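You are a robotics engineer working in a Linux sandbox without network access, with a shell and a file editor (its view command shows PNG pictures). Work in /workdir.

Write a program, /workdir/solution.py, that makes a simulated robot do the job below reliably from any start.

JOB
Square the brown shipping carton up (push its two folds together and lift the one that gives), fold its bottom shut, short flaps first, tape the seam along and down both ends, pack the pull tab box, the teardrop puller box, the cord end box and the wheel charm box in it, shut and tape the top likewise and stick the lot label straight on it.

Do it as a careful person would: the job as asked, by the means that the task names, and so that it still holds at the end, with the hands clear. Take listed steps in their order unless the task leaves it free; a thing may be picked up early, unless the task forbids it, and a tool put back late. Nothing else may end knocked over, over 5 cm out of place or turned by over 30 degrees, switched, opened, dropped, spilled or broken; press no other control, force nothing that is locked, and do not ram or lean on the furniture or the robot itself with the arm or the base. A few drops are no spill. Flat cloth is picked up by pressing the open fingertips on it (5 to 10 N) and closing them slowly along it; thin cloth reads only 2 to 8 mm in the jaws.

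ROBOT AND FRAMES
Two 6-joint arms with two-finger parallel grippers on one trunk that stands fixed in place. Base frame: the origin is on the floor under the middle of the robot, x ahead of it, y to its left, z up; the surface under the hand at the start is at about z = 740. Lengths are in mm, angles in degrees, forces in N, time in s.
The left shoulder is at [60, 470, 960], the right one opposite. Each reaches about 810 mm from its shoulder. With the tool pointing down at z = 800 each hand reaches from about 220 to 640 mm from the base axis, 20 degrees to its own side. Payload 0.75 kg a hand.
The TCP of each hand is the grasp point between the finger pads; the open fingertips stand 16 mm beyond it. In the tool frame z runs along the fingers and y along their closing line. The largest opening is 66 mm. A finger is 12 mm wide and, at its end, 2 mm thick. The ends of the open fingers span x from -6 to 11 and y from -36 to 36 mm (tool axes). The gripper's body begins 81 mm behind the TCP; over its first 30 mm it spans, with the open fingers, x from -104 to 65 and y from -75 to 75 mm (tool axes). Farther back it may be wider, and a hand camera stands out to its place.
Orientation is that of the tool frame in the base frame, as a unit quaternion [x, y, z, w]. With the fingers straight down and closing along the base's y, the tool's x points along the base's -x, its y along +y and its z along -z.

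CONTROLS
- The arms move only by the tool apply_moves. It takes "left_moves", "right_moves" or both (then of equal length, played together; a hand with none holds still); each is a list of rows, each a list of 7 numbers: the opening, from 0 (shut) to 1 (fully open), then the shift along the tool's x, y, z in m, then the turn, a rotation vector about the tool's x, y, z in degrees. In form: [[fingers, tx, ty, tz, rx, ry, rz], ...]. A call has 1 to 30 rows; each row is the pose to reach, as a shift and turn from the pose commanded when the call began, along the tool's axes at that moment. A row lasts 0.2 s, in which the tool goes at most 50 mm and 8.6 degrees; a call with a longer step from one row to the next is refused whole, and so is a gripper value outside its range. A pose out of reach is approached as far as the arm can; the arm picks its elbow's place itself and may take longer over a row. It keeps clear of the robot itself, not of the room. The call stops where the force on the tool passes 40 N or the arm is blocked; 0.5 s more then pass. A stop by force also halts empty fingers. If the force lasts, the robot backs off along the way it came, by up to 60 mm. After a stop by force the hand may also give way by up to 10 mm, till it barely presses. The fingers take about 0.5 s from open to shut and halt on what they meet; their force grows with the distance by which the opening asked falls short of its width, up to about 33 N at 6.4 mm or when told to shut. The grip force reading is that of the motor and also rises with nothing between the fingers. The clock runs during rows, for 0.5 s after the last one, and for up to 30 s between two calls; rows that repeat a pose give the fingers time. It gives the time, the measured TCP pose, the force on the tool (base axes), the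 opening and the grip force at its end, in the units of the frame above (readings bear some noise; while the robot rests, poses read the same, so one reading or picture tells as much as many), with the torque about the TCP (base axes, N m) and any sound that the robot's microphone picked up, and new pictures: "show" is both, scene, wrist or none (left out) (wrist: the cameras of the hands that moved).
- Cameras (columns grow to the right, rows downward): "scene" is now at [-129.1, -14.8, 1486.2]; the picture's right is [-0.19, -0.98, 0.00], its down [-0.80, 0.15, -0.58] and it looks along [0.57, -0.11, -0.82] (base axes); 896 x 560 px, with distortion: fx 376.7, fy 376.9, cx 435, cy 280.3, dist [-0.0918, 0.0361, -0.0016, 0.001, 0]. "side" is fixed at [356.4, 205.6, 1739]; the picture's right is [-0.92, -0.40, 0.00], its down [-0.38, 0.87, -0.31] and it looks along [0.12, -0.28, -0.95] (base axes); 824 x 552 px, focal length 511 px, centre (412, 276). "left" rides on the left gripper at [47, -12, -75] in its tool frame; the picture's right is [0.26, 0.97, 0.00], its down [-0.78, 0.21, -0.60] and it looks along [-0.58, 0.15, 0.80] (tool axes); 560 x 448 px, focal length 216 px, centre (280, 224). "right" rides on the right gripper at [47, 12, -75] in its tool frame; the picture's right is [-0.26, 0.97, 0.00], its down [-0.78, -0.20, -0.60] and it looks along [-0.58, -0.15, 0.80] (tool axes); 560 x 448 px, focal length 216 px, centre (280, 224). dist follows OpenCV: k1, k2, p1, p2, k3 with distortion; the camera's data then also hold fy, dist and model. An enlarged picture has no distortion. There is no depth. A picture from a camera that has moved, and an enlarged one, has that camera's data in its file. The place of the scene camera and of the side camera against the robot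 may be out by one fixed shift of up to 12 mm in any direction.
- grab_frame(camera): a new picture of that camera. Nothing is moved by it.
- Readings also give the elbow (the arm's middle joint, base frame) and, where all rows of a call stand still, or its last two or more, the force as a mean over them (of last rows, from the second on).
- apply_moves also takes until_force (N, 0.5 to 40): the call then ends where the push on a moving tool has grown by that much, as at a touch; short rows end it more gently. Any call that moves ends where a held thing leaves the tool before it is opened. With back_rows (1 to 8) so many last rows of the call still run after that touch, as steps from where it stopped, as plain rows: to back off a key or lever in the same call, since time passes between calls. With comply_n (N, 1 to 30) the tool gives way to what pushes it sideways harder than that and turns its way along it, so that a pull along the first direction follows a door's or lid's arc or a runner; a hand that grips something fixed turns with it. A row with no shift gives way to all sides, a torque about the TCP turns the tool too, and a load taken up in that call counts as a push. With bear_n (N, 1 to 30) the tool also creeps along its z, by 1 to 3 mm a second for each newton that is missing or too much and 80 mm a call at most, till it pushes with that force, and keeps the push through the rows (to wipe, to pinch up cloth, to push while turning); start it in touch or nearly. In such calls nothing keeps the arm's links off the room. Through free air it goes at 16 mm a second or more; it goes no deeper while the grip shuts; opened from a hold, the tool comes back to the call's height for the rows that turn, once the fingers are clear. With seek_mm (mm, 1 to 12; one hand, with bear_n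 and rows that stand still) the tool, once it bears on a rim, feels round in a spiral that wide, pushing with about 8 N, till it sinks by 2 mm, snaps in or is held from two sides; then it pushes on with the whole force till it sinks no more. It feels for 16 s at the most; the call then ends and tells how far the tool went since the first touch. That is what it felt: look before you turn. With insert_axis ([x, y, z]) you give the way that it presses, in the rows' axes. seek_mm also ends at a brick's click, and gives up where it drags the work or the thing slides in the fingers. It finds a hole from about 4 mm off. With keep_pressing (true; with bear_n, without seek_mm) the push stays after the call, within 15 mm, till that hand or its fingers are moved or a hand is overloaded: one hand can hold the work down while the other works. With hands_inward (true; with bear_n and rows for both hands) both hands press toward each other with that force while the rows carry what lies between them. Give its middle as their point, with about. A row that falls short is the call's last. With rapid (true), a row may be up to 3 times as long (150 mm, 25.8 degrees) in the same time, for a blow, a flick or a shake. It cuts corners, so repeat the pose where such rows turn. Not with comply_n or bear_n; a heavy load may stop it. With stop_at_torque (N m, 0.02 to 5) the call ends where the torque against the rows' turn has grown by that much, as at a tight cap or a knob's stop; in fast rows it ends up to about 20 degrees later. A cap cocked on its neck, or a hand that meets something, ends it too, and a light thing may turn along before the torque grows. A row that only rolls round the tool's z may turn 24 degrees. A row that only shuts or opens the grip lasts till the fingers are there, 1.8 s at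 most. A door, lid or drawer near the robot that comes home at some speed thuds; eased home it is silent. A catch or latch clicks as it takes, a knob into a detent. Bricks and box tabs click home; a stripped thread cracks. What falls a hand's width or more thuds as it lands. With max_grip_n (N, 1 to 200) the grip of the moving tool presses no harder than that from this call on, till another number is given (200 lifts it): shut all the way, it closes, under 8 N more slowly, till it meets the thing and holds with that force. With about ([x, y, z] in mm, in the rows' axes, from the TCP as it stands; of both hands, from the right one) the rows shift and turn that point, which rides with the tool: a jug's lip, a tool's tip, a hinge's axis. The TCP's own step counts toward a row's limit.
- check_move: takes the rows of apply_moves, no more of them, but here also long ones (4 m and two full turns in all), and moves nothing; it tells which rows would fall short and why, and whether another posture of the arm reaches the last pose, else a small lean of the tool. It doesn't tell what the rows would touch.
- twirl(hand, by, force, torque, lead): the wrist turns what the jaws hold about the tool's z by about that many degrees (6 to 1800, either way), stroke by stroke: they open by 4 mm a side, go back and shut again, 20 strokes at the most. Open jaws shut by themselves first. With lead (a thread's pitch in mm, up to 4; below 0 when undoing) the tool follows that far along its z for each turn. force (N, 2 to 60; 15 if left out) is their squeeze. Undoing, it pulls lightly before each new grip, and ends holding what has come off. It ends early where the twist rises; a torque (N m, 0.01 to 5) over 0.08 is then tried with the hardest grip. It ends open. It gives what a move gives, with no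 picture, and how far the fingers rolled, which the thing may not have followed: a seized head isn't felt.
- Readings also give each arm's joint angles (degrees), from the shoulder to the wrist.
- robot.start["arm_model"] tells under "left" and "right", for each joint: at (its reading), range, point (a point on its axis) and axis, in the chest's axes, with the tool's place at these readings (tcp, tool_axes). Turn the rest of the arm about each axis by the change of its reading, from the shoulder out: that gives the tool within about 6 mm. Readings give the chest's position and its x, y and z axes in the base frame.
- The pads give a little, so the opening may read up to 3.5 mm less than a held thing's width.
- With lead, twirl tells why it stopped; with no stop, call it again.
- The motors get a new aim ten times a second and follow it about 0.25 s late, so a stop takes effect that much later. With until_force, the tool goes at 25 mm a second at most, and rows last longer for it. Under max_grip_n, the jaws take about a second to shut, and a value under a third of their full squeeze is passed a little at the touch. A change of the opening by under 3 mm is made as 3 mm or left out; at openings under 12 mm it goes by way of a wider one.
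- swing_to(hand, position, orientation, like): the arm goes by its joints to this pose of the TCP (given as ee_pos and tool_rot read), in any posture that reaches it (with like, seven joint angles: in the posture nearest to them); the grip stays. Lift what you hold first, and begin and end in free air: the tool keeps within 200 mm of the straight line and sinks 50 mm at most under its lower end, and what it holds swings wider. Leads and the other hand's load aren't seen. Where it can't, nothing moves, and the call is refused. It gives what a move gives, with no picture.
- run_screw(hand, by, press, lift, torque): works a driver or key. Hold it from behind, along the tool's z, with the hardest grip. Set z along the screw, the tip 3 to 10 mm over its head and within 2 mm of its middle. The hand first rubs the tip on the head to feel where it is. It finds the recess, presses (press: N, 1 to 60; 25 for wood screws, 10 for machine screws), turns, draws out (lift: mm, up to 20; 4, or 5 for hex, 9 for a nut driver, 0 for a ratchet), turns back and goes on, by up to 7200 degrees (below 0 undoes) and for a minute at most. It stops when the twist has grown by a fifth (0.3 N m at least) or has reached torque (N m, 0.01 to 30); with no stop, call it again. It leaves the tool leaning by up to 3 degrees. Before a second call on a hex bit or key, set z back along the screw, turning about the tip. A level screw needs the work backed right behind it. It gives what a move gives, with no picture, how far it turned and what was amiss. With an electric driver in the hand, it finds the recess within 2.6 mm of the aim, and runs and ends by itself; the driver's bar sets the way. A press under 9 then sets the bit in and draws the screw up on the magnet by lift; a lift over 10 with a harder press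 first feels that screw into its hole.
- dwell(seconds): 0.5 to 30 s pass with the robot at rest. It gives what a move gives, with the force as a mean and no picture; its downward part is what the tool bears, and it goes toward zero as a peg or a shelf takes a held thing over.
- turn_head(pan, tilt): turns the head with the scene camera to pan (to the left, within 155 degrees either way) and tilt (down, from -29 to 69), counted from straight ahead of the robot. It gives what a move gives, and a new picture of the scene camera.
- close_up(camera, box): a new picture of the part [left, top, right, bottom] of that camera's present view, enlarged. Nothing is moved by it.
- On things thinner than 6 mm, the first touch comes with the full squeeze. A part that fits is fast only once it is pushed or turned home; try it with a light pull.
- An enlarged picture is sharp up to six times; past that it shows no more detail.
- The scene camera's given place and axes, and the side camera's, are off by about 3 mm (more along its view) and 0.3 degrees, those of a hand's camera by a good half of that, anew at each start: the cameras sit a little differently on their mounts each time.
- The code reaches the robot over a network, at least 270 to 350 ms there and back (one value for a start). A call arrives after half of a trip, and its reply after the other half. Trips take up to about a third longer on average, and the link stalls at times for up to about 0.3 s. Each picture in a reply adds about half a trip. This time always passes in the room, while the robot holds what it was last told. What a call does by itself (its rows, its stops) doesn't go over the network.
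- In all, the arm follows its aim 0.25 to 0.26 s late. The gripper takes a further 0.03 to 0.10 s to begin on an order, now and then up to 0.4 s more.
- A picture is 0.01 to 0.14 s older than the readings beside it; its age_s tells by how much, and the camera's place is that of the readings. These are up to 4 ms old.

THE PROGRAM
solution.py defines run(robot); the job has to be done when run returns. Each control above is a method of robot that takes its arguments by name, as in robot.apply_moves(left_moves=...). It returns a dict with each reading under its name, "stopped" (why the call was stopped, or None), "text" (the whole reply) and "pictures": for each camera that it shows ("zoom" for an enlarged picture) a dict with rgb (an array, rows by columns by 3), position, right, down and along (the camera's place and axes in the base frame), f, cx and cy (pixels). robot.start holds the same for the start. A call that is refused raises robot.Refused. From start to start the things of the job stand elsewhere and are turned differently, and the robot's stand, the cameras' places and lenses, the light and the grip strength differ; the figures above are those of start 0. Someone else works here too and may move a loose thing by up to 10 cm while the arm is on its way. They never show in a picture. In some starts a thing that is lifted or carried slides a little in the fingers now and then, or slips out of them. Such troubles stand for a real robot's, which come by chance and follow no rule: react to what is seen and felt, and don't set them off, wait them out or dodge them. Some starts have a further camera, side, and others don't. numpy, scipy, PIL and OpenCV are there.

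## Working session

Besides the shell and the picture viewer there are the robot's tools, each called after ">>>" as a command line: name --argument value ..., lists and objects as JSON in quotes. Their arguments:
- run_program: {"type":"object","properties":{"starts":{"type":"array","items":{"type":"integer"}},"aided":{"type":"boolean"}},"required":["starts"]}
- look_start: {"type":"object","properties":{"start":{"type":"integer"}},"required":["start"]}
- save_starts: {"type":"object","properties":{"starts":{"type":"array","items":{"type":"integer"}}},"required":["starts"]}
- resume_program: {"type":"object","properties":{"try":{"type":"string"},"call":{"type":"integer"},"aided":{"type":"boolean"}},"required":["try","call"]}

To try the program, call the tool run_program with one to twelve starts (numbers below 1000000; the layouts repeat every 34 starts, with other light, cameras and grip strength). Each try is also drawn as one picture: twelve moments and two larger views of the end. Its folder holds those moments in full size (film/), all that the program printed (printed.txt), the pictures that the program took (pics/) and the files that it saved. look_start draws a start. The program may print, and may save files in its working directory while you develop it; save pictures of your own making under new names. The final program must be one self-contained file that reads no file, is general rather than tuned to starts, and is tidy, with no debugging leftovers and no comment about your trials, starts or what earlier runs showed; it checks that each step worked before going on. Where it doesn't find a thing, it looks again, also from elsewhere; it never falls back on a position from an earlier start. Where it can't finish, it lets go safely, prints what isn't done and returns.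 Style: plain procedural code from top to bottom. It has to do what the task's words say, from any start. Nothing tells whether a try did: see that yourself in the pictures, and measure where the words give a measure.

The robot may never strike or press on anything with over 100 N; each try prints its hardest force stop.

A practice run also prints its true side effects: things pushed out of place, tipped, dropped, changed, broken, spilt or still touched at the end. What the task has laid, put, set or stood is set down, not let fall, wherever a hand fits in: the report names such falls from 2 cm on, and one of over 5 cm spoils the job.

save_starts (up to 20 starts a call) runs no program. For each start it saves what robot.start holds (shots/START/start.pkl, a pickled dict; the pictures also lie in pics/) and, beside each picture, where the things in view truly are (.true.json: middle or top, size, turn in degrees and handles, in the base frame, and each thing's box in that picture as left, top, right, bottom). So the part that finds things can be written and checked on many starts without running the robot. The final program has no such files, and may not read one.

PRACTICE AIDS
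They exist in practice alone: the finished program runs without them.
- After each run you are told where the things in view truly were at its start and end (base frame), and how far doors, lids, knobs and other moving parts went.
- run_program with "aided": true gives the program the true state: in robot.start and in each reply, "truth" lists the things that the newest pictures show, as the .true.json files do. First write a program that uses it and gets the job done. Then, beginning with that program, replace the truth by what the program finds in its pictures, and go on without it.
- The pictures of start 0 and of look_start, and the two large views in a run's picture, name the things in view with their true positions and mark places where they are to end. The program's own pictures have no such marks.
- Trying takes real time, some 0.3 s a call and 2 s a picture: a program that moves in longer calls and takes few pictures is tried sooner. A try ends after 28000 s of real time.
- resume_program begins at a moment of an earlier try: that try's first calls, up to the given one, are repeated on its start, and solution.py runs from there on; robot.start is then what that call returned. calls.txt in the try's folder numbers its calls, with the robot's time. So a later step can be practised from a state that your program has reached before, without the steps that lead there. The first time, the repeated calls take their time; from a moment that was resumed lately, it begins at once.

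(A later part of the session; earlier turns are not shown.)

```bash
cd /workdir && cat dev/prep.py
```

```text
# ---------------------------------------------------------------- making room

PLATE_FRONT, PLATE_TOP = 185, 846
HAND_BODY = np.vstack([block((-22, 30), (-75, 75), (-108, -81)), block([65], (-24, 24), (-95, -73)), block([-104], (-22, 22), (-140, -100))])
OPEN_FINGERS = np.vstack([block((-3 - .33 * d, 8 + .27 * d), (-35 - .35 * d, 35 + .35 * d), [16 - d]) for d in range(0, 80, 10)])
LIP_PLACES, HOOK_X, SQUARE = (0, 25, 50), -35, 85.5


def outline(pose, xs, ys):
    """A rectangle on the table, by its corners in order."""
    return at(pose, [(xs[0], ys[0], 0), (xs[1], ys[0], 0), (xs[1], ys[1], 0), (xs[0], ys[1], 0)])[:, :2]


def apart(a, b):
    """The gap between two such rectangles; below zero they overlap."""
    gaps_found = []
    for one, other in ((a, b), (b, a)):
        normal = (np.roll(one, -1, 0) - one)[:, ::-1] * [1, -1]
        normal /= np.linalg.norm(normal, axis=1, keepdims=True)
        gaps_found.append(((other @ normal.T).min(0) - (one * normal).sum(1)).max())
    return max(gaps_found)


def feeder_outline():
    return outline(seen['label'], (-58, 88), (-61, 61))


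def gun_outlines():
    return [outline(seen['tape gun'], *sides) for sides in (((-16, 92), (-30, 48)), ((-1, 77), (-45, 63)), ((-154, 0), (-31, -6)),
                                                           ((-35, 155), (-64, 25)))]


def hook(pose, angle, out=0):
    """Place and orientation for the right finger that holds the right fold up while the walls stand at that angle."""
    fold = vec(HOOK_X, -110 - 150 * cosd(angle) - 4 * sind(angle), 744 + 150 * sind(angle) - 4 * cosd(angle))
    under, slope = np.interp(angle, [2, 25], [4, 14]), max(angle, 54)
    return (at(pose, fold + under * vec(0, cosd(slope), -sind(slope)) - out * vec(0, sind(slope), cosd(slope))),
            rz(pose[2]) @ rx(np.interp(angle, [60, 150], [30, 50])) @ DOWN)


def lip_hold(pose, x, y, z):
    """Place and orientation for the shut left fingers, leaning back so that the upper layer can rise past them."""
    return at(pose, [x, y, z]), rz(pose[2]) @ ry(-48) @ rx(-10) @ rz(-79) @ DOWN


def far_things():
    """Points of whatever stands behind the flat carton, told by its sharp edges."""
    x, y = seen['label'][:2]
    view = look('scene', block((x, x + 200), (y - 550, y), [TABLE]), 0)
    dy, dx = np.gradient(overhead(view, cv2.GaussianBlur(np.log(view['light']), (0, 0), 1.5), (x + 230, y - 320, 0), TABLE, 220, 2), 2)
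    points = np.argwhere(np.hypot(dx, dy)[:, :90] > .025)[::5, ::-1] * 2.0 + [x + 10, y - 540]
    known = [outline(seen['flat carton'], (-140, 145), (-280, 130)), outline(seen['tape gun'], (-160, 240), (-140, 80))]
    return vec([(x + 200, y)] + [p for p in points if all(cv2.pointPolygonTest(k.astype(np.float32), tuple(p), False) < 0 for k in known)])


def room_round(pose, ys):
    """The gap between the carton, reaching that far to its right and left, and the other things."""
    beyond = (site['behind'] - pose[:2]) @ rz(pose[2])[:2, :2]
    return min(np.maximum(beyond[:, 0] - 122, beyond[:, 1] - ys[1] - 30).min(),
               *[apart(outline(pose, (-122, 122), ys), thing) for thing in site['things']])


def lip_room(pose, y):
    return min(hand_room(*lip_hold(pose, -129, y, 742)), hand_room(*lip_hold(pose, -112, y, 739)))


def squaring_room(pose):
    """The least room, in mm, that the arms, the table and the other things leave for squaring the carton at a pose."""
    return min(max(lip_room(pose, y) - y / 5 for y in LIP_PLACES), room_round(pose, (-262, 198)),
               555 - np.linalg.norm(at(pose, [HOOK_X, -170, 1000]) - arm['right']['shoulder']),
               at(pose, [(-125, -265, 0), (HOOK_X - 30, -373, 0)])[:, 0].min() - PLATE_FRONT,
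               at(pose, [(-140, 50, 0), (-125, 0, 0), (HOOK_X - 10, -275, 0)])[:, 0].min() - site['front'],
               *[apart(outline(pose, (HOOK_X - 25, HOOK_X + 25), (-360, -260)), thing) for thing in site['things']])


def squaring_pose():
    """A pose with room for squaring, near to where the flat carton lies."""
    def merit(pose):
        return min(squaring_room(pose), 15) - np.linalg.norm((pose - seen['flat carton']) * [1, 1, 3]) / 30

    best = max([seen['flat carton'], *block(range(400, 540, 20), range(-280, 0, 20), range(-36, 10, 9))], key=merit)
    for step in (10, 5):
        best = max(best + block(*[(-step, 0, step)] * 3) * [1, 1, .45], key=merit)
    return best


def drag_flat_carton(goal):
    """Slides the flat carton to the goal under the right fingertips, which twist the farther the more they slip on it."""
    def press(place, z, push=(0, 0, 0)):
        return to(at(place, [0, -120, z]), rz(between(pose[2], place[2], twist)) @ DOWN, 1, push)

    def fits(pose, slack):
        return squaring_room(pose) > min(squaring_room(goal), 12) - slack

    def path(detour):
        middle = (pose + goal) / 2 + detour * [1, 1, (goal - pose)[2] / 100]
        return [between(a, b, f) for a, b in ((pose, middle), (middle, goal)) for f in (1 / 3, 2 / 3, 1)]

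    arm['right']['contact'] = TIP
    pose, twist = find('flat carton'), 1
    for _ in range(10):
        if fits(pose, 5):
            return
        way = path(max(block(*[range(-60, 61, 30)] * 3), key=lambda detour: sum(
            min(room_round(p, (-260, 110)), 6) for p in path(detour)) - np.linalg.norm(detour) / 20))
        go('right', via('right', *press(pose, 860)[:3]))
        if moved(pose, find('flat carton')) > 6:
            pose = seen['flat carton']
            continue
        go('right', press(pose, 765), step=25)
        go('right', [press(pose, 749), press(pose, 749, -5 * UP), to()], step=5)
        pulls = [3 * unit(at(b, [0, -120, 0]) - at(a, [0, -120, 0]) + UP) - 5 * UP for a, b in zip([pose] + way, way)]
        go('right', [press(p, 749, pull) for p, pull in zip(way, pulls)] + [to(), to(), to(push=-2 * UP)], step=8, turn=2.5)
        go('right', [press(goal, 753), press(goal, 765), press(goal, 900)], step=25)
        seen['flat carton'] = goal
        flat_report('dragged', goal)
        was, pose = pose, find('flat carton')
        turned = (pose[2] - was[2]) / (goal[2] - was[2]) if abs(goal[2] - was[2]) > 5 else 1
        twist = np.clip(twist / np.clip(turned, .4, 1.5), 1, 1.7)
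    require(fits(pose, 15), 'the flat carton could not be slid to a free place')


def survey():
    """Finds the things, moves the gun aside, and chooses where on the table to work."""
    site['front'], site['left'] = table_edges()
    for name in ('label', *BOXES):
        find(name)
    site['gun'] = find('tape gun')
    if site['gun'][1] > -505:
        attempt(move_gun, vec(site['gun'][0], -535, site['gun'][2]))
    site.update(things=gun_outlines() + [feeder_outline()], behind=far_things(),
                hand=np.vstack([HAND_BODY, body_as_read(*lip_hold(vec(430, -130, -20), -120, 25, 745))]))
    site['squaring'], ahead = squaring_pose(), np.clip(site['front'] - 305, 0, 20)
    site.update(standing=vec(385 + ahead, -45, 0), taping=vec(378 + ahead, -94 + ahead / 2, 21),
                packing=vec(min(375 + ahead, seen['label'][0] - 192), 50, -2),
                work=[outline((0, 0, 0), (0, 900), (-400, 150)), outline((0, 0, 0), (0, 500), (-400, 228)),
                      outline(site['squaring'], (-130, 130), (0, 200))])
    note('site', site['squaring'], seen['flat carton'], site['front'], site['left'])


# ---------------------------------------------------------------- boxes

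HEMMED_IN = 500


def box_outline(pose):
    return outline(pose, (-45, 45), (-26, 26))


def box_grip(pose, floor, lean, low, tilt=0):
    """Place and orientation of fingertips that hold a box that low, leaning along it, with the box rocked on an edge by tilt."""
    edge = 26 * np.sign(tilt)
    return (at(pose, vec(0, -edge, floor) + rx(tilt) @ [15 - (lean - 20) * .8, edge, low]),
            rz(pose[2]) @ rx(tilt) @ ry(-lean) @ DOWN)


def body_as_read(p, R):
    """The left hand's body about a pose as the robot itself reckons it, which keeps that off its base plate."""
    a = arm['left']
    q = posture('left', p, R)
    (p0, R0, _, _), (p1, R1, _, _) = forward('left', q), forward('left', q - a['offset'])
    return (HAND_BODY @ R1.T + p1 - p0 - a['shift']) @ R0


def hand_room(p, R):
    """The room, in mm, that a pose of the left fingertips leaves to the base plate and to the end of the arm's easy reach."""
    body = (site['hand'] - TIP) @ R.T + p
    return min(np.maximum(body[:, 0] - PLATE_FRONT, body[:, 2] - PLATE_TOP).min(),
               570 - np.linalg.norm(p - 216 * R[:, 2] - arm['left']['shoulder']))


def strain(p, R):
    """How awkward a pose of the left fingertips is for the arm; under 100 it is easy."""
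    cramped = 8 * max(0, 10 - hand_room(p, R))
    if cramped > 300:
        return 1000
    p = p - R @ TIP
    q, miss = inverse('left', p, R, posture('left', p, R))
    return (cramped + 50 * miss + abs(q[5]) / 2 + abs(q[3]) / 4 + 5 * max(0, 30 - q[4])
            + 10 * max(0, abs(q[3]) - 150, abs(q[5]) - 150))


def finger_room(name, p, R, out):
    """The gap that the open fingers leave to the other boxes and the feeder on their way to a grip, which ends against out."""
    way = [p, p + 18 * out] + [p + between(36 * out, -85 * R[:, 2], f) for f in (0, .25, .5, .75)]
    points = np.vstack([(OPEN_FINGERS - TIP) @ R.T + place for place in way])
    solids = [(seen[other], (45, 26, TABLE + BOX_HEIGHT)) for other in BOXES if other != name and other in seen]
    solids += [(seen['label'], (58, 39, LABEL_LEVEL + 2)), (shifted(seen['label'], 24, 0), (64, 61, LABEL_LEVEL + 2))]
    return min((np.abs((points - at(pose, [0, 0, 0])) @ rz(pose[2])) - reach).max(1).min() for pose, reach in solids)


def grip_place(pose, lean, low, tilt):
    """Place and orientation of the fingertips for picking a box off the table, and the direction that they come from."""
    p, R = box_grip(pose, TABLE, lean, low, tilt)
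    return p + .45 * tilt * rz(pose[2])[:, 1], R, rz(pose[2]) @ rx(tilt) @ UP


def easiest_grip(name, pose, low, leans=(20,), tilts=(0,)):
    """How awkward the best grip on a box is, and that grip: the box's pose (maybe turned by half), lean and tilt."""
    grips = []
    for way in (pose, pose + [0, 0, 180]):
        for lean, tilt, _ in block(leans, tilts, [0]):
            room = min(finger_room(name, *grip_place(way, lean, low, tilt)), apart(box_outline(pose), feeder_outline()) + 3)
            cost = 2 * HEMMED_IN if room < -1 else strain(*box_grip(way, TABLE + 10, lean, 10, tilt)) + HEMMED_IN * (room < 2)
            grips.append((cost + 12 * max(0, 7 - room) + lean - 20 + 2.5 * abs(tilt), way, lean, tilt))
    return min(grips, key=lambda grip: grip[0])


def take_box(name, low, height, leans=(20,), tilts=(0,)):
    """Picks a box up by its long sides and lifts it by that height."""
    a = arm['left']
    a['contact'] = TIP
    grip = []

    def place_over(pose):
        cost, *grip[:] = easiest_grip(name, pose, low, leans, tilts)
        require(cost < 2 * HEMMED_IN, f'there is no room to grip the {name}')
        p, R = box_grip(grip[0], TABLE, grip[1], 10, grip[2])
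        return p - 85 * R[:, 2], R

    for tries_left in (2, 1, 0):
        pose = hover(name, 'left', place_over)
        was, lean, tilt = grip
        box_report('hover', name, was, pose)
        pose = vec(*pose[:2], was[2] + upper_side(pose[2] - was[2]))
        p, R, out = grip_place(pose, lean, low, tilt)
        go('left', to(p + (46 - low) * out, R))
        settle('left')
        now = glance(name, 'left', pose)
        note('last look', name[:5], None if now is None else moved(pose, now))
        if not DRY and not BOXES[name]: keepview(f"last{int(latest['time'])}", dict(look('left', square(pose, 65), 10), truth=dict(pose=pose)))
        if not tries_left or now is not None and moved(pose, now) < 6:
            break
        go('left', to(p - 85 * R[:, 2]))
    go('left', [to(p)] + SHUT_JAWS + [to(), to()], step=10, max_grip_n=14)
    if not 46 < a['width'] < 56 + abs(tilt) / 4:
        raise Trouble(f'the {name} was not gripped')
    a['holds'] = name
    go('left', [to(p + 15 * UP), to(p + height * UP)], step=20)
    box_report('lifted', name)


def put_box(pose, floor, clear, lean, low, tilt=0):
    """Sets the held box down there, from that height; tilted, it lands on one edge and rocks flat."""
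    p, R = box_grip(pose, floor, lean, low, tilt)
    above, out = vec(p[0], p[1], clear), rz(pose[2]) @ rx(tilt) @ UP
    go('left', via('left', above, R))
    settle('left')
    box_report('above', arm['left']['holds'])
    go('left', [to(p + 18 * UP)], step=15)
    go('left', [to(p + UP), to()], step=5)
    arm['left']['holds'] = None
    go('left', [to(p + 2 * UP, g=.92), to(), to(), to(p + 25 * out), to(above + 9 * (out - UP))], step=20)
    go('left', to(g=1), max_grip_n=200)


def parking_room(pose, zones):
    return min(apart(box_outline(pose), zone) for zone in zones)


def neighbours(name):
    return [box_outline(seen[other]) for other in BOXES if other != name and other in seen] + [feeder_outline()]


def slide_box(name):
    """Slides a box that the open fingers can't get round to a freer place, under the shut fingertips."""
    def press(pose, z):
        outward = unit(np.r_[pose[:2] - arm['left']['shoulder'][:2], 0])
        return vec(*pose[:2], TABLE + BOX_HEIGHT + z), leaning(outward, 22, np.cross(UP, outward))

    def merit(place):
        passing = min(parking_room(between(pose, place, f), others) for f in (.2, .4, .6, .8, 1))
        on_table = min(place[0] - max(site['front'] + 30, 280), site['left'] - 40 - place[1])
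        fingers = max(finger_room(name, *grip_place(place + [0, 0, turn], 20, 10, 0)) for turn in (0, 180))
        return (min(parking_room(place, neighbours(name)), 35) + 2 * min(fingers, 10) + min(on_table, 0) - moved(pose, place) / 8
                - 100 * (passing < min(parking_room(pose, others), 5) - 1))

    arm['left']['contact'] = TIP
    pose = hover(name, 'left', lambda pose: (press(pose, 75)[0] - 20 * press(pose, 0)[1][:, 2], press(pose, 0)[1]))
    others = neighbours(name) + [outline(carton['pose'], (-80, 80), (-116, 116)) if carton else outline(seen['flat carton'], (-121, 121), (-261, 111))]
    place = max(pose + block(range(-70, 71, 10), range(-70, 71, 10), [0]), key=merit)
    pull = 2 * unit(np.r_[(place - pose)[:2], 1]) - 4 * UP
    go('left', [to(*press(pose, 55), 0), to(), to(), to(*press(pose, 12))], step=15)
    settle('left')
    go('left', [to(*press(pose, 0)), to(push=-4 * UP), to(), to(press(place, 0)[0], push=pull), to(), to(push=SLACK), to(press(place, 15)[0])], step=5)
    go('left', to(press(place, 90)[0]))
    seen[name] = place
    box_report('slid', name, place)


def park_box(name):
    """Sees to it that a box stands on the left, clear of the work and easy to grip."""
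    pose, leans, tilts = find(name), (20, 35), (0, -10, 10, -20, 20)
    if parking_room(pose, site['work']) > 0 and easiest_grip(name, pose, 20)[0] < 170:
        return
    if easiest_grip(name, pose, 10, leans, tilts)[0] >= HEMMED_IN:
        slide_box(name)
        pose = find(name)
    lean = easiest_grip(name, pose, 10, leans, tilts)[2]
    for place in sorted(block(range(290, 620, 6), range(200, 480, 10), [90]), key=lambda place: place[0] + abs(place[1] - 290) / 3):
        corners = box_outline(place)
        if (corners[:, 0].min() > site['front'] + 5 and corners[:, 1].max() < site['left'] - 5 and parking_room(place, site['work']) > 5
                and parking_room(place, neighbours(name)) > 28 and easiest_grip(name, place, 10, [lean])[0] < 150):
            break
    else:
        raise Trouble(f'there is no place for the {name}')
    passing = min(apart(outline(between(pose, place, f), (-50, 50), (-50, 50)), feeder_outline()) for f in (0, .2, .4, .6, .8))
    height = 62 if passing > 15 else 98
    take_box(name, 10, height, [lean], tilts)
    put_box(easiest_grip(name, place, 10, [lean])[1], TABLE, TABLE + 12 + height, lean, 10)
    seen[name] = place
    box_report('parked', name, place)
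    go('left', to(vec(*aim('left')[:2], 860)))
    require(parking_room(find(name, 'left'), site['work']) > -5, f'the {name} is still in the way')


def park_boxes():
    """Parks the boxes, the freest and farthest left first."""
    waiting = list(BOXES)
    while waiting:
        name = max(waiting, key=lambda name: min(finger_room(name, *grip_place(seen[name], 20, 10, 0)), 8) + seen[name][1] / 100)
        attempt(park_box, name)
        waiting.remove(name)
    rest('left')


# ---------------------------------------------------------------- squaring

def tube(shape):
    """The opened carton on its side: shape is its pose and the angle of its end walls."""
    base = block((-120, 120), np.array([-1, 1]) * (111 + 3 * sind(shape[3])), [741])
    return [at(shape, np.vstack([base, base + [0, -150 * cosd(shape[3]), 4 + 152 * sind(shape[3])]]))]


def follow_tube():
    """Looks again at the lying carton, flat or opened, and gives its pose."""
    if seen['tube'][3] > 10:
        seen['tube'] = see_carton(tube, [15, 15, 8, 15], seen['tube'])
    else:
        pose = glance('flat carton', 'scene', seen['tube'][:3])
        require(pose is not None, 'the flat carton is not where it was')
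        seen['tube'] = np.r_[pose, 2]
    return seen['tube'][:3]


def hold_lip(pose, y):
    """Presses the left fingers on the narrow lip by which the carton's lower layer stands out."""
    go('left', to(*lip_hold(pose, -129, y + 15, 762)), step=20)
    go('left', to(*lip_hold(pose, -129, y + 15, 750)), step=5)
    require(feel({'left': -UP}, hold=2), 'the table was not felt')
    table, lift, ahead = point('left')[2], 6.5, rz(pose[2])[:, 0]
    for _ in range(4):
        go('left', [to(*lip_hold(pose, -129, y + 15, table + lift + 9), push=SLACK), to(), to(g=0), to(), to(*lip_hold(pose, -128, y, table + lift)), to()], step=5)
        settle('left')
        go('left', [to(*lip_hold(pose, -116, y, table + lift)), to(*lip_hold(pose, -113, y, table + lift - 3))], step=3)
        note('lip in', y, point('left')[2] - table)
        feel({'left': unit(.35 * ahead - UP)}, hold=5)
        height = point('left')[2] - table
        note('lip', table, lift, height)
        if 2 < height < 6:
            go('left', [to(push=2 * ahead - 10 * UP), to()])
            if lag('left')[2] < 3:
                return
        lift += -2 if height > 6 else 1
        leave_lip(ahead)
        pose = follow_tube()
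    raise Trouble('the lip of the carton was not felt')


def leave_lip(ahead):
    """Rolls the left fingertips, which frees them where they have dug into the card, and takes them off it."""
    lip, R = point('left'), arm['left']['R']
    for roll in (40, 60, -40):
        go('left', [to(lip, push=-2 * UP), to(R=R @ rz(roll)), to(), to(push=SLACK), to(lip + 13 * UP), to(lip + 22 * UP - 10 * ahead), to()], step=5)
        note('off lip', lag('left'))
        if np.linalg.norm(lag('left')) < 5.5:
            return
    raise Trouble('the carton clings to the left fingers')


def hold_flap(pose, y):
    """Presses the left fingers on the lower flap, which the opened carton has laid bare."""
    go('left', [to(*lip_hold(pose, -130, y, 764)), to(*lip_hold(pose, -115, y, 757))], step=15)
    settle('left')
    require(feel({'left': -UP}, hold=5), "the carton's flap was not felt")
    go('left', [to(push=-9 * UP), to()])


def leave_tube(pose, y, low):
    """Takes the left fingers off the squared carton while the right hand holds it down, as the card may cling to them."""
    ahead, across, _ = rz(pose[2]).T
    go('right', [to(aim('right') - 10 * across + 50 * UP), to(at(pose, [HOOK_X, -10, 918]) + low)])
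    go('right', [to(at(pose, [HOOK_X, -10, 897]) + low), to(push=-4.5 * UP), to()], step=5)
    flat_report('held')
    leave_lip(ahead)
    go('left', to(*lip_hold(pose, -150, y + 60, 900)), step=20)
    flat_report('off')
    go('right', [to(push=SLACK), to(aim('right') + 30 * UP), to(at(pose, [HOOK_X, -225, 975]))], step=20)
    rest('left')
    flat_report('left')
    follow_tube()
    require(seen['tube'][3] > SQUARE - 4, 'the carton fell back')


def square_carton():
    """Holds the left fold's side down, pushes the right fold toward it and lifts that until the carton stays square."""
    if 'tube' in seen:
        rest(*HANDS)
        seen['tube'] = see_carton(tube, [30, 30, 15, 15], *[np.r_[seen['tube'][:3], angle] for angle in (3, 30, 55, 80)])
        seen['flat carton'] = seen['tube'][:3]
        if seen['tube'][3] > SQUARE:
            return
    if 'tube' not in seen or seen['tube'][3] <= 10:
        drag_flat_carton(site['squaring'])
        seen['tube'] = np.r_[seen['flat carton'], 2]
    arm['left']['contact'], arm['right']['contact'] = vec(6, 2, 16), vec(2.5, -33, 16)
    pose, angle = seen['tube'][:3], seen['tube'][3]
    y = max(LIP_PLACES, key=lambda y: min(lip_room(pose, y), 18) - y / 8)
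    fold, R = hook(pose, angle)
    beside = -22 * rz(pose[2])[:, 1]
    move(via('left', *lip_hold(pose, -135, y + 40, 850), 0), via('right', fold + beside + 105 * UP, R, 1))
    require(moved(pose, follow_tube()) < (15 if angle > 10 else 6), 'the carton was moved')
    (hold_lip if angle < 25 else hold_flap)(pose, y)
    pose, low, seat = follow_tube() if angle <= 10 else pose, 0, point('left')[2]
    ahead, across, _ = rz(pose[2]).T

    def sweep(start, end, push):
        angles = np.linspace(start, end, int(abs(end - start) / 5.5) + 2)
        go('right', [to(hook(pose, a)[0] + low, hook(pose, a)[1], push=push * across) for a in angles], step=10)

    was_flat = angle <= 10
    if not was_flat:
        go('right', to(hook(pose, angle)[0] + beside), step=15)
    else:
        go('right', [to(at(pose, [HOOK_X, -272, 765]))], step=20)
        go('right', [to(at(pose, [HOOK_X, -272, 750]))], step=5)
        feel({'right': -UP}, hold=2)
        low, angle = (point('right')[2] - TABLE) * UP, 45
        go('right', to(hook(pose, 2, -1)[0] + low, push=1.5 * across), step=3)
        sweep(5, 40, 1)
        flat_report('40')
        seen['tube'][3] = 40
        follow_tube()
        if seen['tube'][3] < 28:
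            sweep(35, 5, 0)
            raise Trouble('the carton did not open')
    for fold_count in range(1, 6):
        sweep(angle, 110, 1)
        note('seat', point('left')[2] - seat)
        if point('left')[2] > seat - 2:
            go('right', [to(hook(pose, a)[0] + low, hook(pose, a)[1], push=1.5 * across - down * UP)
                         for a, down in ((116, 1), (122, 2), (128, 4), (134, 7))] + [to()] * 10, step=10)
            flat_report('top')
            sweep(130, 110, 0)
        sweep(105, 70, 0)
        flat_report('rest')
        seen['tube'][3], angle = 86, 70
        pose = follow_tube()
        note('seat', point('left')[2] - seat)
        require(seen['tube'][3] < 100, 'the carton caught on the hand')
        held = point('left')[2] > seat - 2
        if seen['tube'][3] > SQUARE and not (was_flat and held and fold_count == 1):
            break
        require(held, 'the left fingers slipped off the carton')
    else:
        raise Trouble('the carton does not stay square')
    leave_tube(pose, y, low)


def stand_carton_up(goal):
    """Pinches the upper flap of the carton's bottom and stands the carton on its head at the goal."""
    def pinch(Q, middle, bend=0, back=0):
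        R = ry(bend) @ axes([cosd(30), sind(30), 0], -UP)
        return middle + Q @ ([-46, 0, 76.5] + ry(bend) @ [-62, 0, 0] - back * R[:, 2]), Q @ R

    a = arm['right']
    a['contact'] = PAD
    shape = seen['tube'] = see_carton(tube, [40, 40, 20, 5], seen['tube'])
    lying, middle = rz(shape[2]), at(shape, [0, -75 * cosd(shape[3]), 818])
    p, R = pinch(lying, middle, 15, 45)
    go('right', via('right', p + 60 * UP, R, .8) + [to(p - 4 * UP)])
    tops = [shifted(s, 0, -150 * cosd(s[3])) for s in (shape, see_carton(tube, [30, 30, 15, 5], shape))]
    require(moved(*tops) < 12, 'the carton was moved')
    go('right', [to(pinch(lying, middle, 15)[0] - 8 * UP), to(g=.4), to(*pinch(lying, middle, 15), 0), to(), to(), to()], step=15)
    if a['width'] < .8:
        raise Trouble("the carton's flap was not gripped")
    a['holds'] = 'carton'
    go('right', to(*pinch(lying, middle + 25 * UP, 5)), step=10)
    upright, halfway = rz(goal[2]) @ ry(90), vec(goal[0], middle[1], 862)
    turn = rotvec(upright @ lying.T)
    go('right', [to(*pinch(rot(turn * f) @ lying, between(middle, halfway, f) + (10 + 40 * sind(162 * f)) * UP)) for f in (.25, .5, .75, 1)]
       + [to(*pinch(upright, vec(*goal[:2], 880)))], step=25, turn=5)
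    go('right', [to(*pinch(upright, vec(*goal[:2], 859))), to()], step=6)
    a['holds'] = None
    go('right', [to(g=.6), to(), to(), to(aim('right') - 55 * a['R'][:, 2])], step=15)
    stand_at(goal)
    carton.update(top=BOTTOM, bent={})
    rest('right')
    locate()
    require(moved(goal, carton['pose']) < 60, 'the carton does not stand where it should')
```

```bash
cd /workdir && cat dev/dry.py | head -70; cat dev/dbg.py
```

```text
"""dry.py [start]: plays solution.py on a kinematic stand-in; prints per-call joint margins where they are poor"""
import sys,pickle,builtins,traceback,numpy as np
G={'__name__':'sol'}; exec(compile(open('/workdir/solution.py').read(),'solution.py','exec'),G); globals().update({k:v for k,v in G.items() if k not in('print','__name__')})
VERB='-v' in sys.argv
sys.path.insert(0,'/workdir/dev'); from sweep import cloud; CL=cloud(.5)[::3]
class Dry:
    class Refused(Exception): pass
    def __init__(s,st):
        s.start=st; s.q={h:vec(st[h+'_joint angles'])[JOINTS] for h in HANDS}; s.t=0; s.g={h:1 for h in HANDS}; s.cmd={}
        start_arms(s)
    def reply(s):
        r={'stopped':None,'text':'heard: rip','time':s.t,'chest position':s.start['chest position']}
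        for h in HANDS:
            p,R=forward(h,s.q[h])[:2]
            r.update({h+'_ee_pos':p,h+'_tool_rot':Rotation.from_matrix(R).as_quat(),h+'_joint angles':np.insert(s.q[h],2,0),h+'_wrist_force':np.zeros(3),h+'_torque':np.zeros(3),h+'_gripper_width':max(66*s.g[h],51 if getattr(s,'grip',0)==14 and h=='left' else 21 if arm[h]['contact'] is G['MIDDLE'] else 3),h+'_gripper_force':0})
        return r
    def line(s): return ' '.join([f'{f.name}:{f.lineno}' for f in traceback.extract_stack() if f.filename=='solution.py' and f.lineno>OFFS and f.name not in('run','job','both')][-2:])
    def apply_moves(s,**k):
        s.grip=k.get('max_grip_n',getattr(s,'grip',0))
        for h in HANDS:
            if h+'_moves' not in k: continue
            p0,R0=s.cmd[h]; Q=[s.q[h]]; miss=0
            for r in k[h+'_moves']:
                s.cmd[h]=p0+R0@vec(r[1:4])*1000,R0@rot(r[4:]); s.g[h]=r[0]; q,m=inverse(h,*s.cmd[h],Q[-1]); Q.append(q); miss=max(miss,m)
            Q=vec(Q); s.q[h]=Q[-1]; lo,hi=arm[h]['range']; mar=np.minimum(Q-lo,hi-Q).min(0); jump=np.abs(np.diff(Q,axis=0)).max()
            bad=[f'miss {miss:.0f}']*int(miss>1)+[f'elbow {Q[:,2].min():.0f}']*int(Q[:,2].min()<38)+[f'pitch {np.abs(Q[:,4]).min():.0f}']*int(np.abs(Q[:,4]).min()<13)+[f'j{mar.argmin()} margin {mar.min():.0f}']*int(mar.min()<5)+[f'jump {jump:.0f}']*int(jump>22)
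            P=np.vstack([CL@(R0@rot(r[4:])).T+p0+R0@vec(r[1:4])*1000 for r in k[h+'_moves']]); P=P[P[:,2]<843]; bad+=[f'plate {P[:,0].min():.0f}'] if len(P) and P[:,0].min()<183 else []
            if arm[h]['holds']=='tape gun':
                zz=[-(R0@rot(r[4:]))[2,2] for r in k[h+'_moves'] if (p0+R0@vec(r[1:4])*1000)[2]>850]; bad+=[f'steep {max(zz):.2f}'] if zz and max(zz)>.52 else []
            bad+=[f"fore {np.abs(Q[:,3]).max():.0f}"]*int(np.abs(Q[:,3]).max()>166)
            if bad or VERB: print('L',s.line(),h[0],aim(h).round(),Q[-1].round(),*bad)
        s.t+=.2*len(r)+1; return s.reply()
    def swing_to(s,hand,position,orientation,like=None):
        s.cmd[hand]=vec(position),Rotation.from_quat(orientation).as_matrix(); s.q[hand],m=inverse(hand,*s.cmd[hand],vec(like)[JOINTS])
        if m>1 or VERB: print('L',s.line(),'swing',hand,s.q[hand].round(),round(m))
        return s.reply()
    def dwell(s,seconds): return s.reply()
OFFS=open('/workdir/solution.py').read().split('# ---- end of aids')[0].count('\n')+1+(2 if 'STATES' in G else 0)
G['DRY']=True; G['print']=lambda *a:None
for n in ('snap','mark','others','angs','rep','note'): G[n]=lambda *a,**k:None
G['carton_pose']=lambda show=True:G['EXPECT']
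def feel(ways,**k):
    for h in ways: G['move'](**{h:to(vec(*aim(h)[:2],744 if k.get('hold')==5 else 740))}); arm[h]['at']=arm[h]['p'].copy(); arm[h]['facing']=arm[h]['R']
    return True
G['feel']=feel; G['lag']=lambda h:np.zeros(3); G['require']=lambda *a:None
L=pickle.load(open('/workdir/dev/layouts.pkl','rb'))
if 'find' in G:
    G['find']=lambda name,hand=None:seen[name]
    G['glance']=lambda name,cam,near:near
    def sg(): gun['slip']=AS_GRIPPED+[0,0,0,0,4,0]; return 0
    G['see_gun_in_hand']=sg; G['look']=G['spot_rectangle']=G['keepview']=lambda *a:None
    G['see_carton']=lambda parts,spread,guess:vec(guess)
    G['in_carton']=lambda name:name in PACKED; PACKED=set(); sl=G['slide_box']
    def slide(name): was=seen[name]; sl(name); print('SLIDE',name,was.round(),seen[name].round())
    G['slide_box']=slide
    G['far_things']=lambda:vec([(seen["label"][0]+45,y) for y in np.arange(-450,-140,20)+seen["label"][1]])
    def fr(tag,goal=None):
        if tag=='dragged': seen['flat carton']=goal
    G['flat_report']=fr
st=pickle.load(open('/workdir/shots/29/start.pkl','rb'))
for n in [int(a) for a in sys.argv[1:] if a.isdigit()] or [29]:
    print('== layout',n)
    if 'find' in G: carton.clear(); seen.clear(); seen.update({k:v.copy() for k,v in L[n].items() if k in THINGS}); G['table_edges']=lambda:L[n]['edges']
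    try: G['run'](Dry(st))
    except Trouble as e: print('TROUBLE',e)
    if 'find' in G and VERB: print({k[:4]:v.round().tolist() for k,v in seen.items()})


# ---- debugging aids
import builtins, json
from PIL import Image
np.set_printoptions(precision=1, suppress=True, linewidth=200)
T = {}
MEM = {}; WARN=[0]
def print(*a):
    if bot is not None and hasattr(bot, 'apply_moves'): builtins.print(*a, file=open('out.txt', 'a'))
    else: builtins.print(*a)
def rep(h, tag='', J=0):
    a = arm[h]
    print(f"{tag} t={latest['time']:.0f} {h[0]} aim {aim(h)} err {point(h)-aim(h)} rot {rotvec(a['facing']@a['R'].T)} F {a['force']} w {a['width']}" + (f" J {a['angles']}" if J else ''))
def dproj(c, P):
    d = np.atleast_2d(vec(P)) - c['position']; x = d@c['right']/(d@c['along']); y = d@c['down']/(d@c['along'])
    if c.get('dist') is not None:
        k1, k2, p1, p2, k3 = c['dist']; r2 = x*x+y*y; k = 1+r2*(k1+r2*(k2+r2*k3))
        x, y = x*k+2*p1*x*y+p2*(r2+2*x*x), y*k+p1*(r2+2*y*y)+2*p2*x*y
    return np.column_stack([c['cx']+c['f']*x, c['cy']+c.get('fy', c['f'])*y])
def dsave(p, name):
    Image.fromarray(p['rgb']).save(name+'.png')
    json.dump({k: (np.asarray(v).tolist()) for k, v in p.items() if k != 'rgb'}, open(name+'.json', 'w'))
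def snap(cam, name, P=None, size=300):
    c = p = bot.grab_frame(camera=cam)['pictures'][cam]
    if P is not None:
        u, v = dproj(c, P)[0]; H, W = c['rgb'].shape[:2]; hw = min(W/2, c['f']*size/2/np.linalg.norm(vec(P)-c['position'])); hh = hw*H/W
        u = np.clip(u, hw, W-hw); v = np.clip(v, hh, H-hh)
        p = bot.close_up(camera=cam, box=[int(u-hw), int(v-hh), int(u+hw), int(v+hh)])['pictures']['zoom']
    dsave(p, name); return p
def tru(*names, cams=('scene', 'side')):
    T.clear()
    for c in cams:
        if c=='side' and not MEM.get('side'): continue
        for t in bot.grab_frame(camera=c).get('truth') or []: T[t['name'].replace('brown shipping carton', 'C')] = t
    for n, t in T.items():
        if any(k in n for k in names): print('   ', n, {k: v for k, v in t.items() if k in ('centre', 'top', 'yaw', 'tilt', 'now', 'foot_top_z')})
    return T
def angs(tag='', cams=('side',)):
    tru(cams=cams)
    print('  ', tag, ' '.join(f"{''.join(w[0] for w in n.split()[1:])}={t['now']:.0f}" for n, t in sorted(T.items()) if 'now' in t and abs(t['now']) > 1.5), '|', ' '.join(f"{n} {t.get('centre', t.get('top'))} y{t['yaw']} t{t.get('tilt')}" for n, t in T.items() if n in ('C', 'C inside')))
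def flat_truth():
    t = tru()['C inside']; C = rz(t['yaw']+90); c = vec(t['top'][0], t['top'][1], 0)+C@vec(40, 0, 0)
    return C, (lambda x, y, z: c+C@vec(x, y, z))
import pickle, zlib, base64
SKIP=[None]
def resume(robot):
    global bot
    STATE=min(STATES,key=lambda s:abs(s['time']-robot.start['time'])); st=pickle.loads(zlib.decompress(base64.b64decode(STATE['blob'])))
    bot=robot; arm.update(st['arm']); eyes.update(st['eyes']); seen.update(st['seen']); site.update(st['site']); carton.update(st['carton']); gun.update(st['gun']); MEM.update(st['mem']); MEM['aided']='truth' in robot.start; SKIP[0]=STATE['name']
    if carton: carton.setdefault('bent',{})
    site.setdefault('hand',HAND_BODY)
    take_readings(robot.start)
def mark(name):
    take_readings(bot.dwell(seconds=.5))
    blob=base64.b64encode(zlib.compress(pickle.dumps(dict(arm=arm,eyes=eyes,seen=seen,site=site,carton=carton,gun=gun,mem=MEM)))).decode()
    open('marks.txt', 'a').write(name+' '+json.dumps(dict(time=latest['time'],name=name,blob=blob))+'\n')
class Done(Exception): pass
def stage(name):
    if SKIP[0] is not None:
        if SKIP[0]!=name: return False
        SKIP[0]=None
    elif name==globals().get('UNTIL'): raise Done
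    else: mark(name)
    note('--',name); return True


def others(cams=('side','scene')):
    tru(cams=cams)
    for n,t in T.items():
        if not n.startswith('C ') and not n.endswith('box') and 'label' not in n and 'leaflet' not in n: print('     ',n,{k:v for k,v in t.items() if k not in('name','box')})
def gun_true(zguess):
    """true gun pose (origin, axes) from truth"""
    g=tru()['red tape gun']; c=vec(g['centre']); d=unit(vec(g['handles'][0])-c)
    u=unit(UP-d*(UP@d)); v=np.cross(d,u); al=np.clip(cosd(g['tilt'])/u[2],-1,1)
    z=max((al*u+s*np.sqrt(1-al*al)*v for s in(1,-1)),key=lambda z:z@zguess)
    a=np.degrees(np.arctan2(-17.5,-93.7)); x=rot(-a*z)@d
    return c,np.column_stack([x,np.cross(z,x),z])
ROLLER=vec(141.5,-50.5,0)
def gun_calib():
    a=arm['right']; c,G=gun_true(-a['facing'][:,2])
    a['contact']=a['facing'].T@(c+G@ROLLER-a['at']); Q=(G@DOWN).T@a['facing']
    print('  gun roller in hand',a['contact'],'rot',rotvec(Q),'true roller',c+G@ROLLER); return Q
def carton_true():
    """centre and axes (x along length left->right wall, y front->back wall, z bottom->top) of the erected carton"""
    tru(); X=Z=None; pts=[]
    A=lambda n,k='axis': vec(T[n][k])
    print('   T',{n[2:]:(t.get('pivot'),t.get('axis'),t.get('now')) for n,t in T.items() if n.startswith('C ') and 'pivot' in t}, T.get('C'), T.get('C inside'))
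def carton_pose(show=True):
    """true centre and axes of the squared carton: X toward the left wall, Y toward the back wall, Z toward its top"""
    tru(); rows=[];
    loc={'left bottom flap':(-112,0,-42),'right bottom flap':(112,0,-42),'left top flap':(-112,0,42),'right top flap':(112,0,42),'front bottom flap':(0,-76,-46),'back bottom flap':(0,77,-46),'front top flap':(0,-76,46),'back top flap':(0,77,46)}
    A=[];B=[]
    for n,l in loc.items():
        if 'C '+n in T: A.append(l); B.append(T['C '+n]['pivot'])
    for n,l in {'C':(0,-76,0),'C back wall':(0,77,0),'C left wall':(-112,0,0),'C right wall':(112,0,0)}.items():
        if n in T: A.append(l); B.append(T[n]['centre'])
    if len(A)<3 or np.linalg.matrix_rank(vec(A)-A[0],5)<2: return vec(*carton['centre'][:2],0),rz(carton['yaw']+90)
    A=vec(A)*[-1,1,1];B=vec(B); r,e=Rotation.align_vectors(B-B.mean(0),A-A.mean(0)); F=r.as_matrix(); c=B.mean(0)-F@A.mean(0)
    if show: builtins.print('   carton',c,'X',np.round(F[:,0],2).tolist(),'Z',np.round(F[:,2],2).tolist(),f'n{len(A)} e{e/len(A)**.5:.1f}',' '.join(f"{''.join(w[0] for w in n.split()[1:])}={t['now']:.0f}" for n, t in sorted(T.items()) if 'now' in t and abs(t['now']) > 1.5),file=open('out.txt','a'))
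    return c,F
_take=take_readings
def take_readings(reply):
    for l in reply.get('text','').split('\n'):
        if l and not l.startswith(('time:','left_','right_','chest','head','left joints allow','right joints allow','picture','truth')) and 'stops so far' not in l: print('   >>',l[:260])
    return _take(reply)
_command_for=command_for
def command_for(h,p,R,push):
    r=_command_for(h,p,R,push); q=arm[h]['q']; lo,hi=arm[h]['range']
    if (q[2]<30 or (q-lo).min()<3 or (hi-q).min()<3) and latest['time']!=WARN[0]: WARN[0]=latest['time']; print('   !! limit',h,p,q)
    return r

def kframe(show=True):
    """work frame of the standing carton: s along the seam (leftward), c across (away), z true height"""
    c,F=carton_pose(show); s=F[:,0]*np.sign(F[1,0]); s=unit([s[0],s[1],0]); K=np.column_stack([s,np.cross(s,UP),UP])
    return K,(lambda *v: vec(c[0],c[1],0)+K@vec(*v))
DRY=False; EXPECT=None
def expect(c,X,Z):
    global EXPECT
    EXPECT=vec(c),np.column_stack([unit(X),np.cross(unit(Z),unit(X)),unit(Z)])
AIDED=[True]
def check(tag):
    if DRY or not MEM['aided']: return
    MEM['side']=False; c,F=carton_pose(False); K=np.column_stack([carton['s'],carton['c'],UP]); sx=F[:,0]*np.sign(F[:,0]@carton['s'])
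    d=K.T@(c-carton['centre']); fl=' '.join(f"{''.join(w[0] for w in n.split()[1:])}={t['now']:.0f}" for n, t in sorted(T.items()) if 'now' in t and abs(t['now']) > 1.5 and n.split()[1:]!=['back','wall'])
    x=''
    if arm['right']['load']>2 and 'red tape gun' in T:
        g,G=gun_true(-arm['right']['facing'][:,2]); x=f"roller {K.T@(g+G@ROLLER-vec(c[0],c[1],0))} a {np.degrees(np.arctan2(-G[2,0],-G[:,0]@K[:,0])):.0f}"
    print(f"{tag:9s} t={latest['time']:.0f} d {d} yaw {np.degrees(np.arctan2(-sx[0],sx[1]))-carton['yaw']:.1f} tilt {np.degrees(np.arccos(np.abs(F[2]).max())):.0f} {fl} | L {K.T@(point('left')-aim('left'))} R {K.T@(point('right')-aim('right'))}",x)
MARKS=()
def see():
    c,F=carton_pose(False); sx=F[:,0]*np.sign(F[1,0]); return stand_at(c,np.degrees(np.arctan2(-sx[0],sx[1])))
def note(*a): print(f"[{latest['time']:.0f}]",*[np.round(x,1) if isinstance(x,(float,np.floating)) else np.round(vec(x),1) if isinstance(x,(list,tuple)) else x for x in a])
NV=[0]
def noteview(tag,view,mask,parts,pose,share,guess=None):
    if tag=='carton' and MEM.get('aided'): tru(); view['truth']=dict(T,guess=guess,pose=pose,parts=parts)
    NV[0]+=1; name=f'{tag}{NV[0]:02d}'; note(name,pose,'share %.2f'%share); im=view['rgb'].copy(); e=rim(view,mask,parts)
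    if len(e):
        for p,g in zip(e,gaps(view,e,parts)): cv2.circle(im,tuple(map(int,p)),2,(0,255,0) if abs(g)<2.5 else (255,0,255) if g>0 else (0,0,255),-1)
    Image.fromarray(im).save(name+'.png'); keepview(name,view)
def keepview(name,view):
    import pickle; pickle.dump({**{k:view[k] for k in('camera','position','axes','f','centre')},'png':cv2.imencode('.png',view['rgb'])[1],'truth':dict(view.get('truth',{}))},open(name+'.pkl','wb'))
def flat_report(tag,goal=None):
    if DRY or not MEM['aided']: return
    tru(cams=('scene',)); t=T.get('C'); w=T['C left wall']['now'] if 'C left wall' in T else 180-T['C back wall']['now'] if 'C back wall' in T else None
    note(tag,'true',t and (t['centre'],t['yaw']+90,t.get('tilt')).__repr__(),'wall',w,'goal',goal,'L',point('left')-aim('left'),'R',point('right')-aim('right'))
def box_report(tag,name,*poses):
    if DRY or not MEM['aided']: return
    tru(cams=('left','scene')); t=T.get(name); a=arm['left']
    if not t: return note(tag,name,'unseen')
    x=[vec(*(p[:2]-t['centre'][:2]),upper_side(p[2]-t['yaw'])) for p in poses]
    if a['holds']: x+=['in hand',a['facing'].T@(vec(t['centre'])-point('left')),'tilt',t.get('tilt'),'w',a['width']]
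    note(tag,name[:5],*x)
def gun_report():
    if DRY or not MEM['aided']: return
    a=arm['right']; tru(cams=('scene','right'))
    if 'red tape gun' not in T: return
    c,G=gun_true(-a['facing'][:,2]); note('  gun true roller',a['facing'].T@(c+G@ROLLER-a['at']),'rot',rotvec(a['facing'].T@G@DOWN),'seen',in_hand(ROLLER_ON_GUN,gun['slip']))
def label_report(tag):
    if DRY or not MEM['aided']: return
    tru(cams=('scene','left')); K=np.column_stack([carton['s'],carton['c'],UP]); t=T.get('lot label')
    if t: note(tag,K.T@(vec(t['centre'])-carton['centre']),'yaw',upper_side(t['yaw']-carton['yaw']),t['tilt'],t['foot_top_z'],'w',arm['left']['width'])
import traceback
_send=send
def send(rows,*a,**o):
    w=' '.join(f'{f.name}:{f.lineno}' for f in traceback.extract_stack() if f.filename==send.__code__.co_filename and f.name not in('run','job','both','go','move','send','attempt','<module>'))
    try: return _send(rows,*a,**o)
    finally:
        if not DRY: open('log.txt','a').write(f"{latest['time']:.0f} {w} "+' | '.join(f"{h[0]} {aim(h).round()} e{point(h)-aim(h)} r{rotvec(arm[h]['facing']@arm[h]['R'].T).round()} F{arm[h]['force'].round()} w{arm[h]['width']} q{arm[h]['angles'].round()}" for h in rows).replace('. ',' ').replace('.]',']').replace('  ',' ').replace('  ',' ').replace('[ ','[')+'\n')
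# ---- end of aids
```

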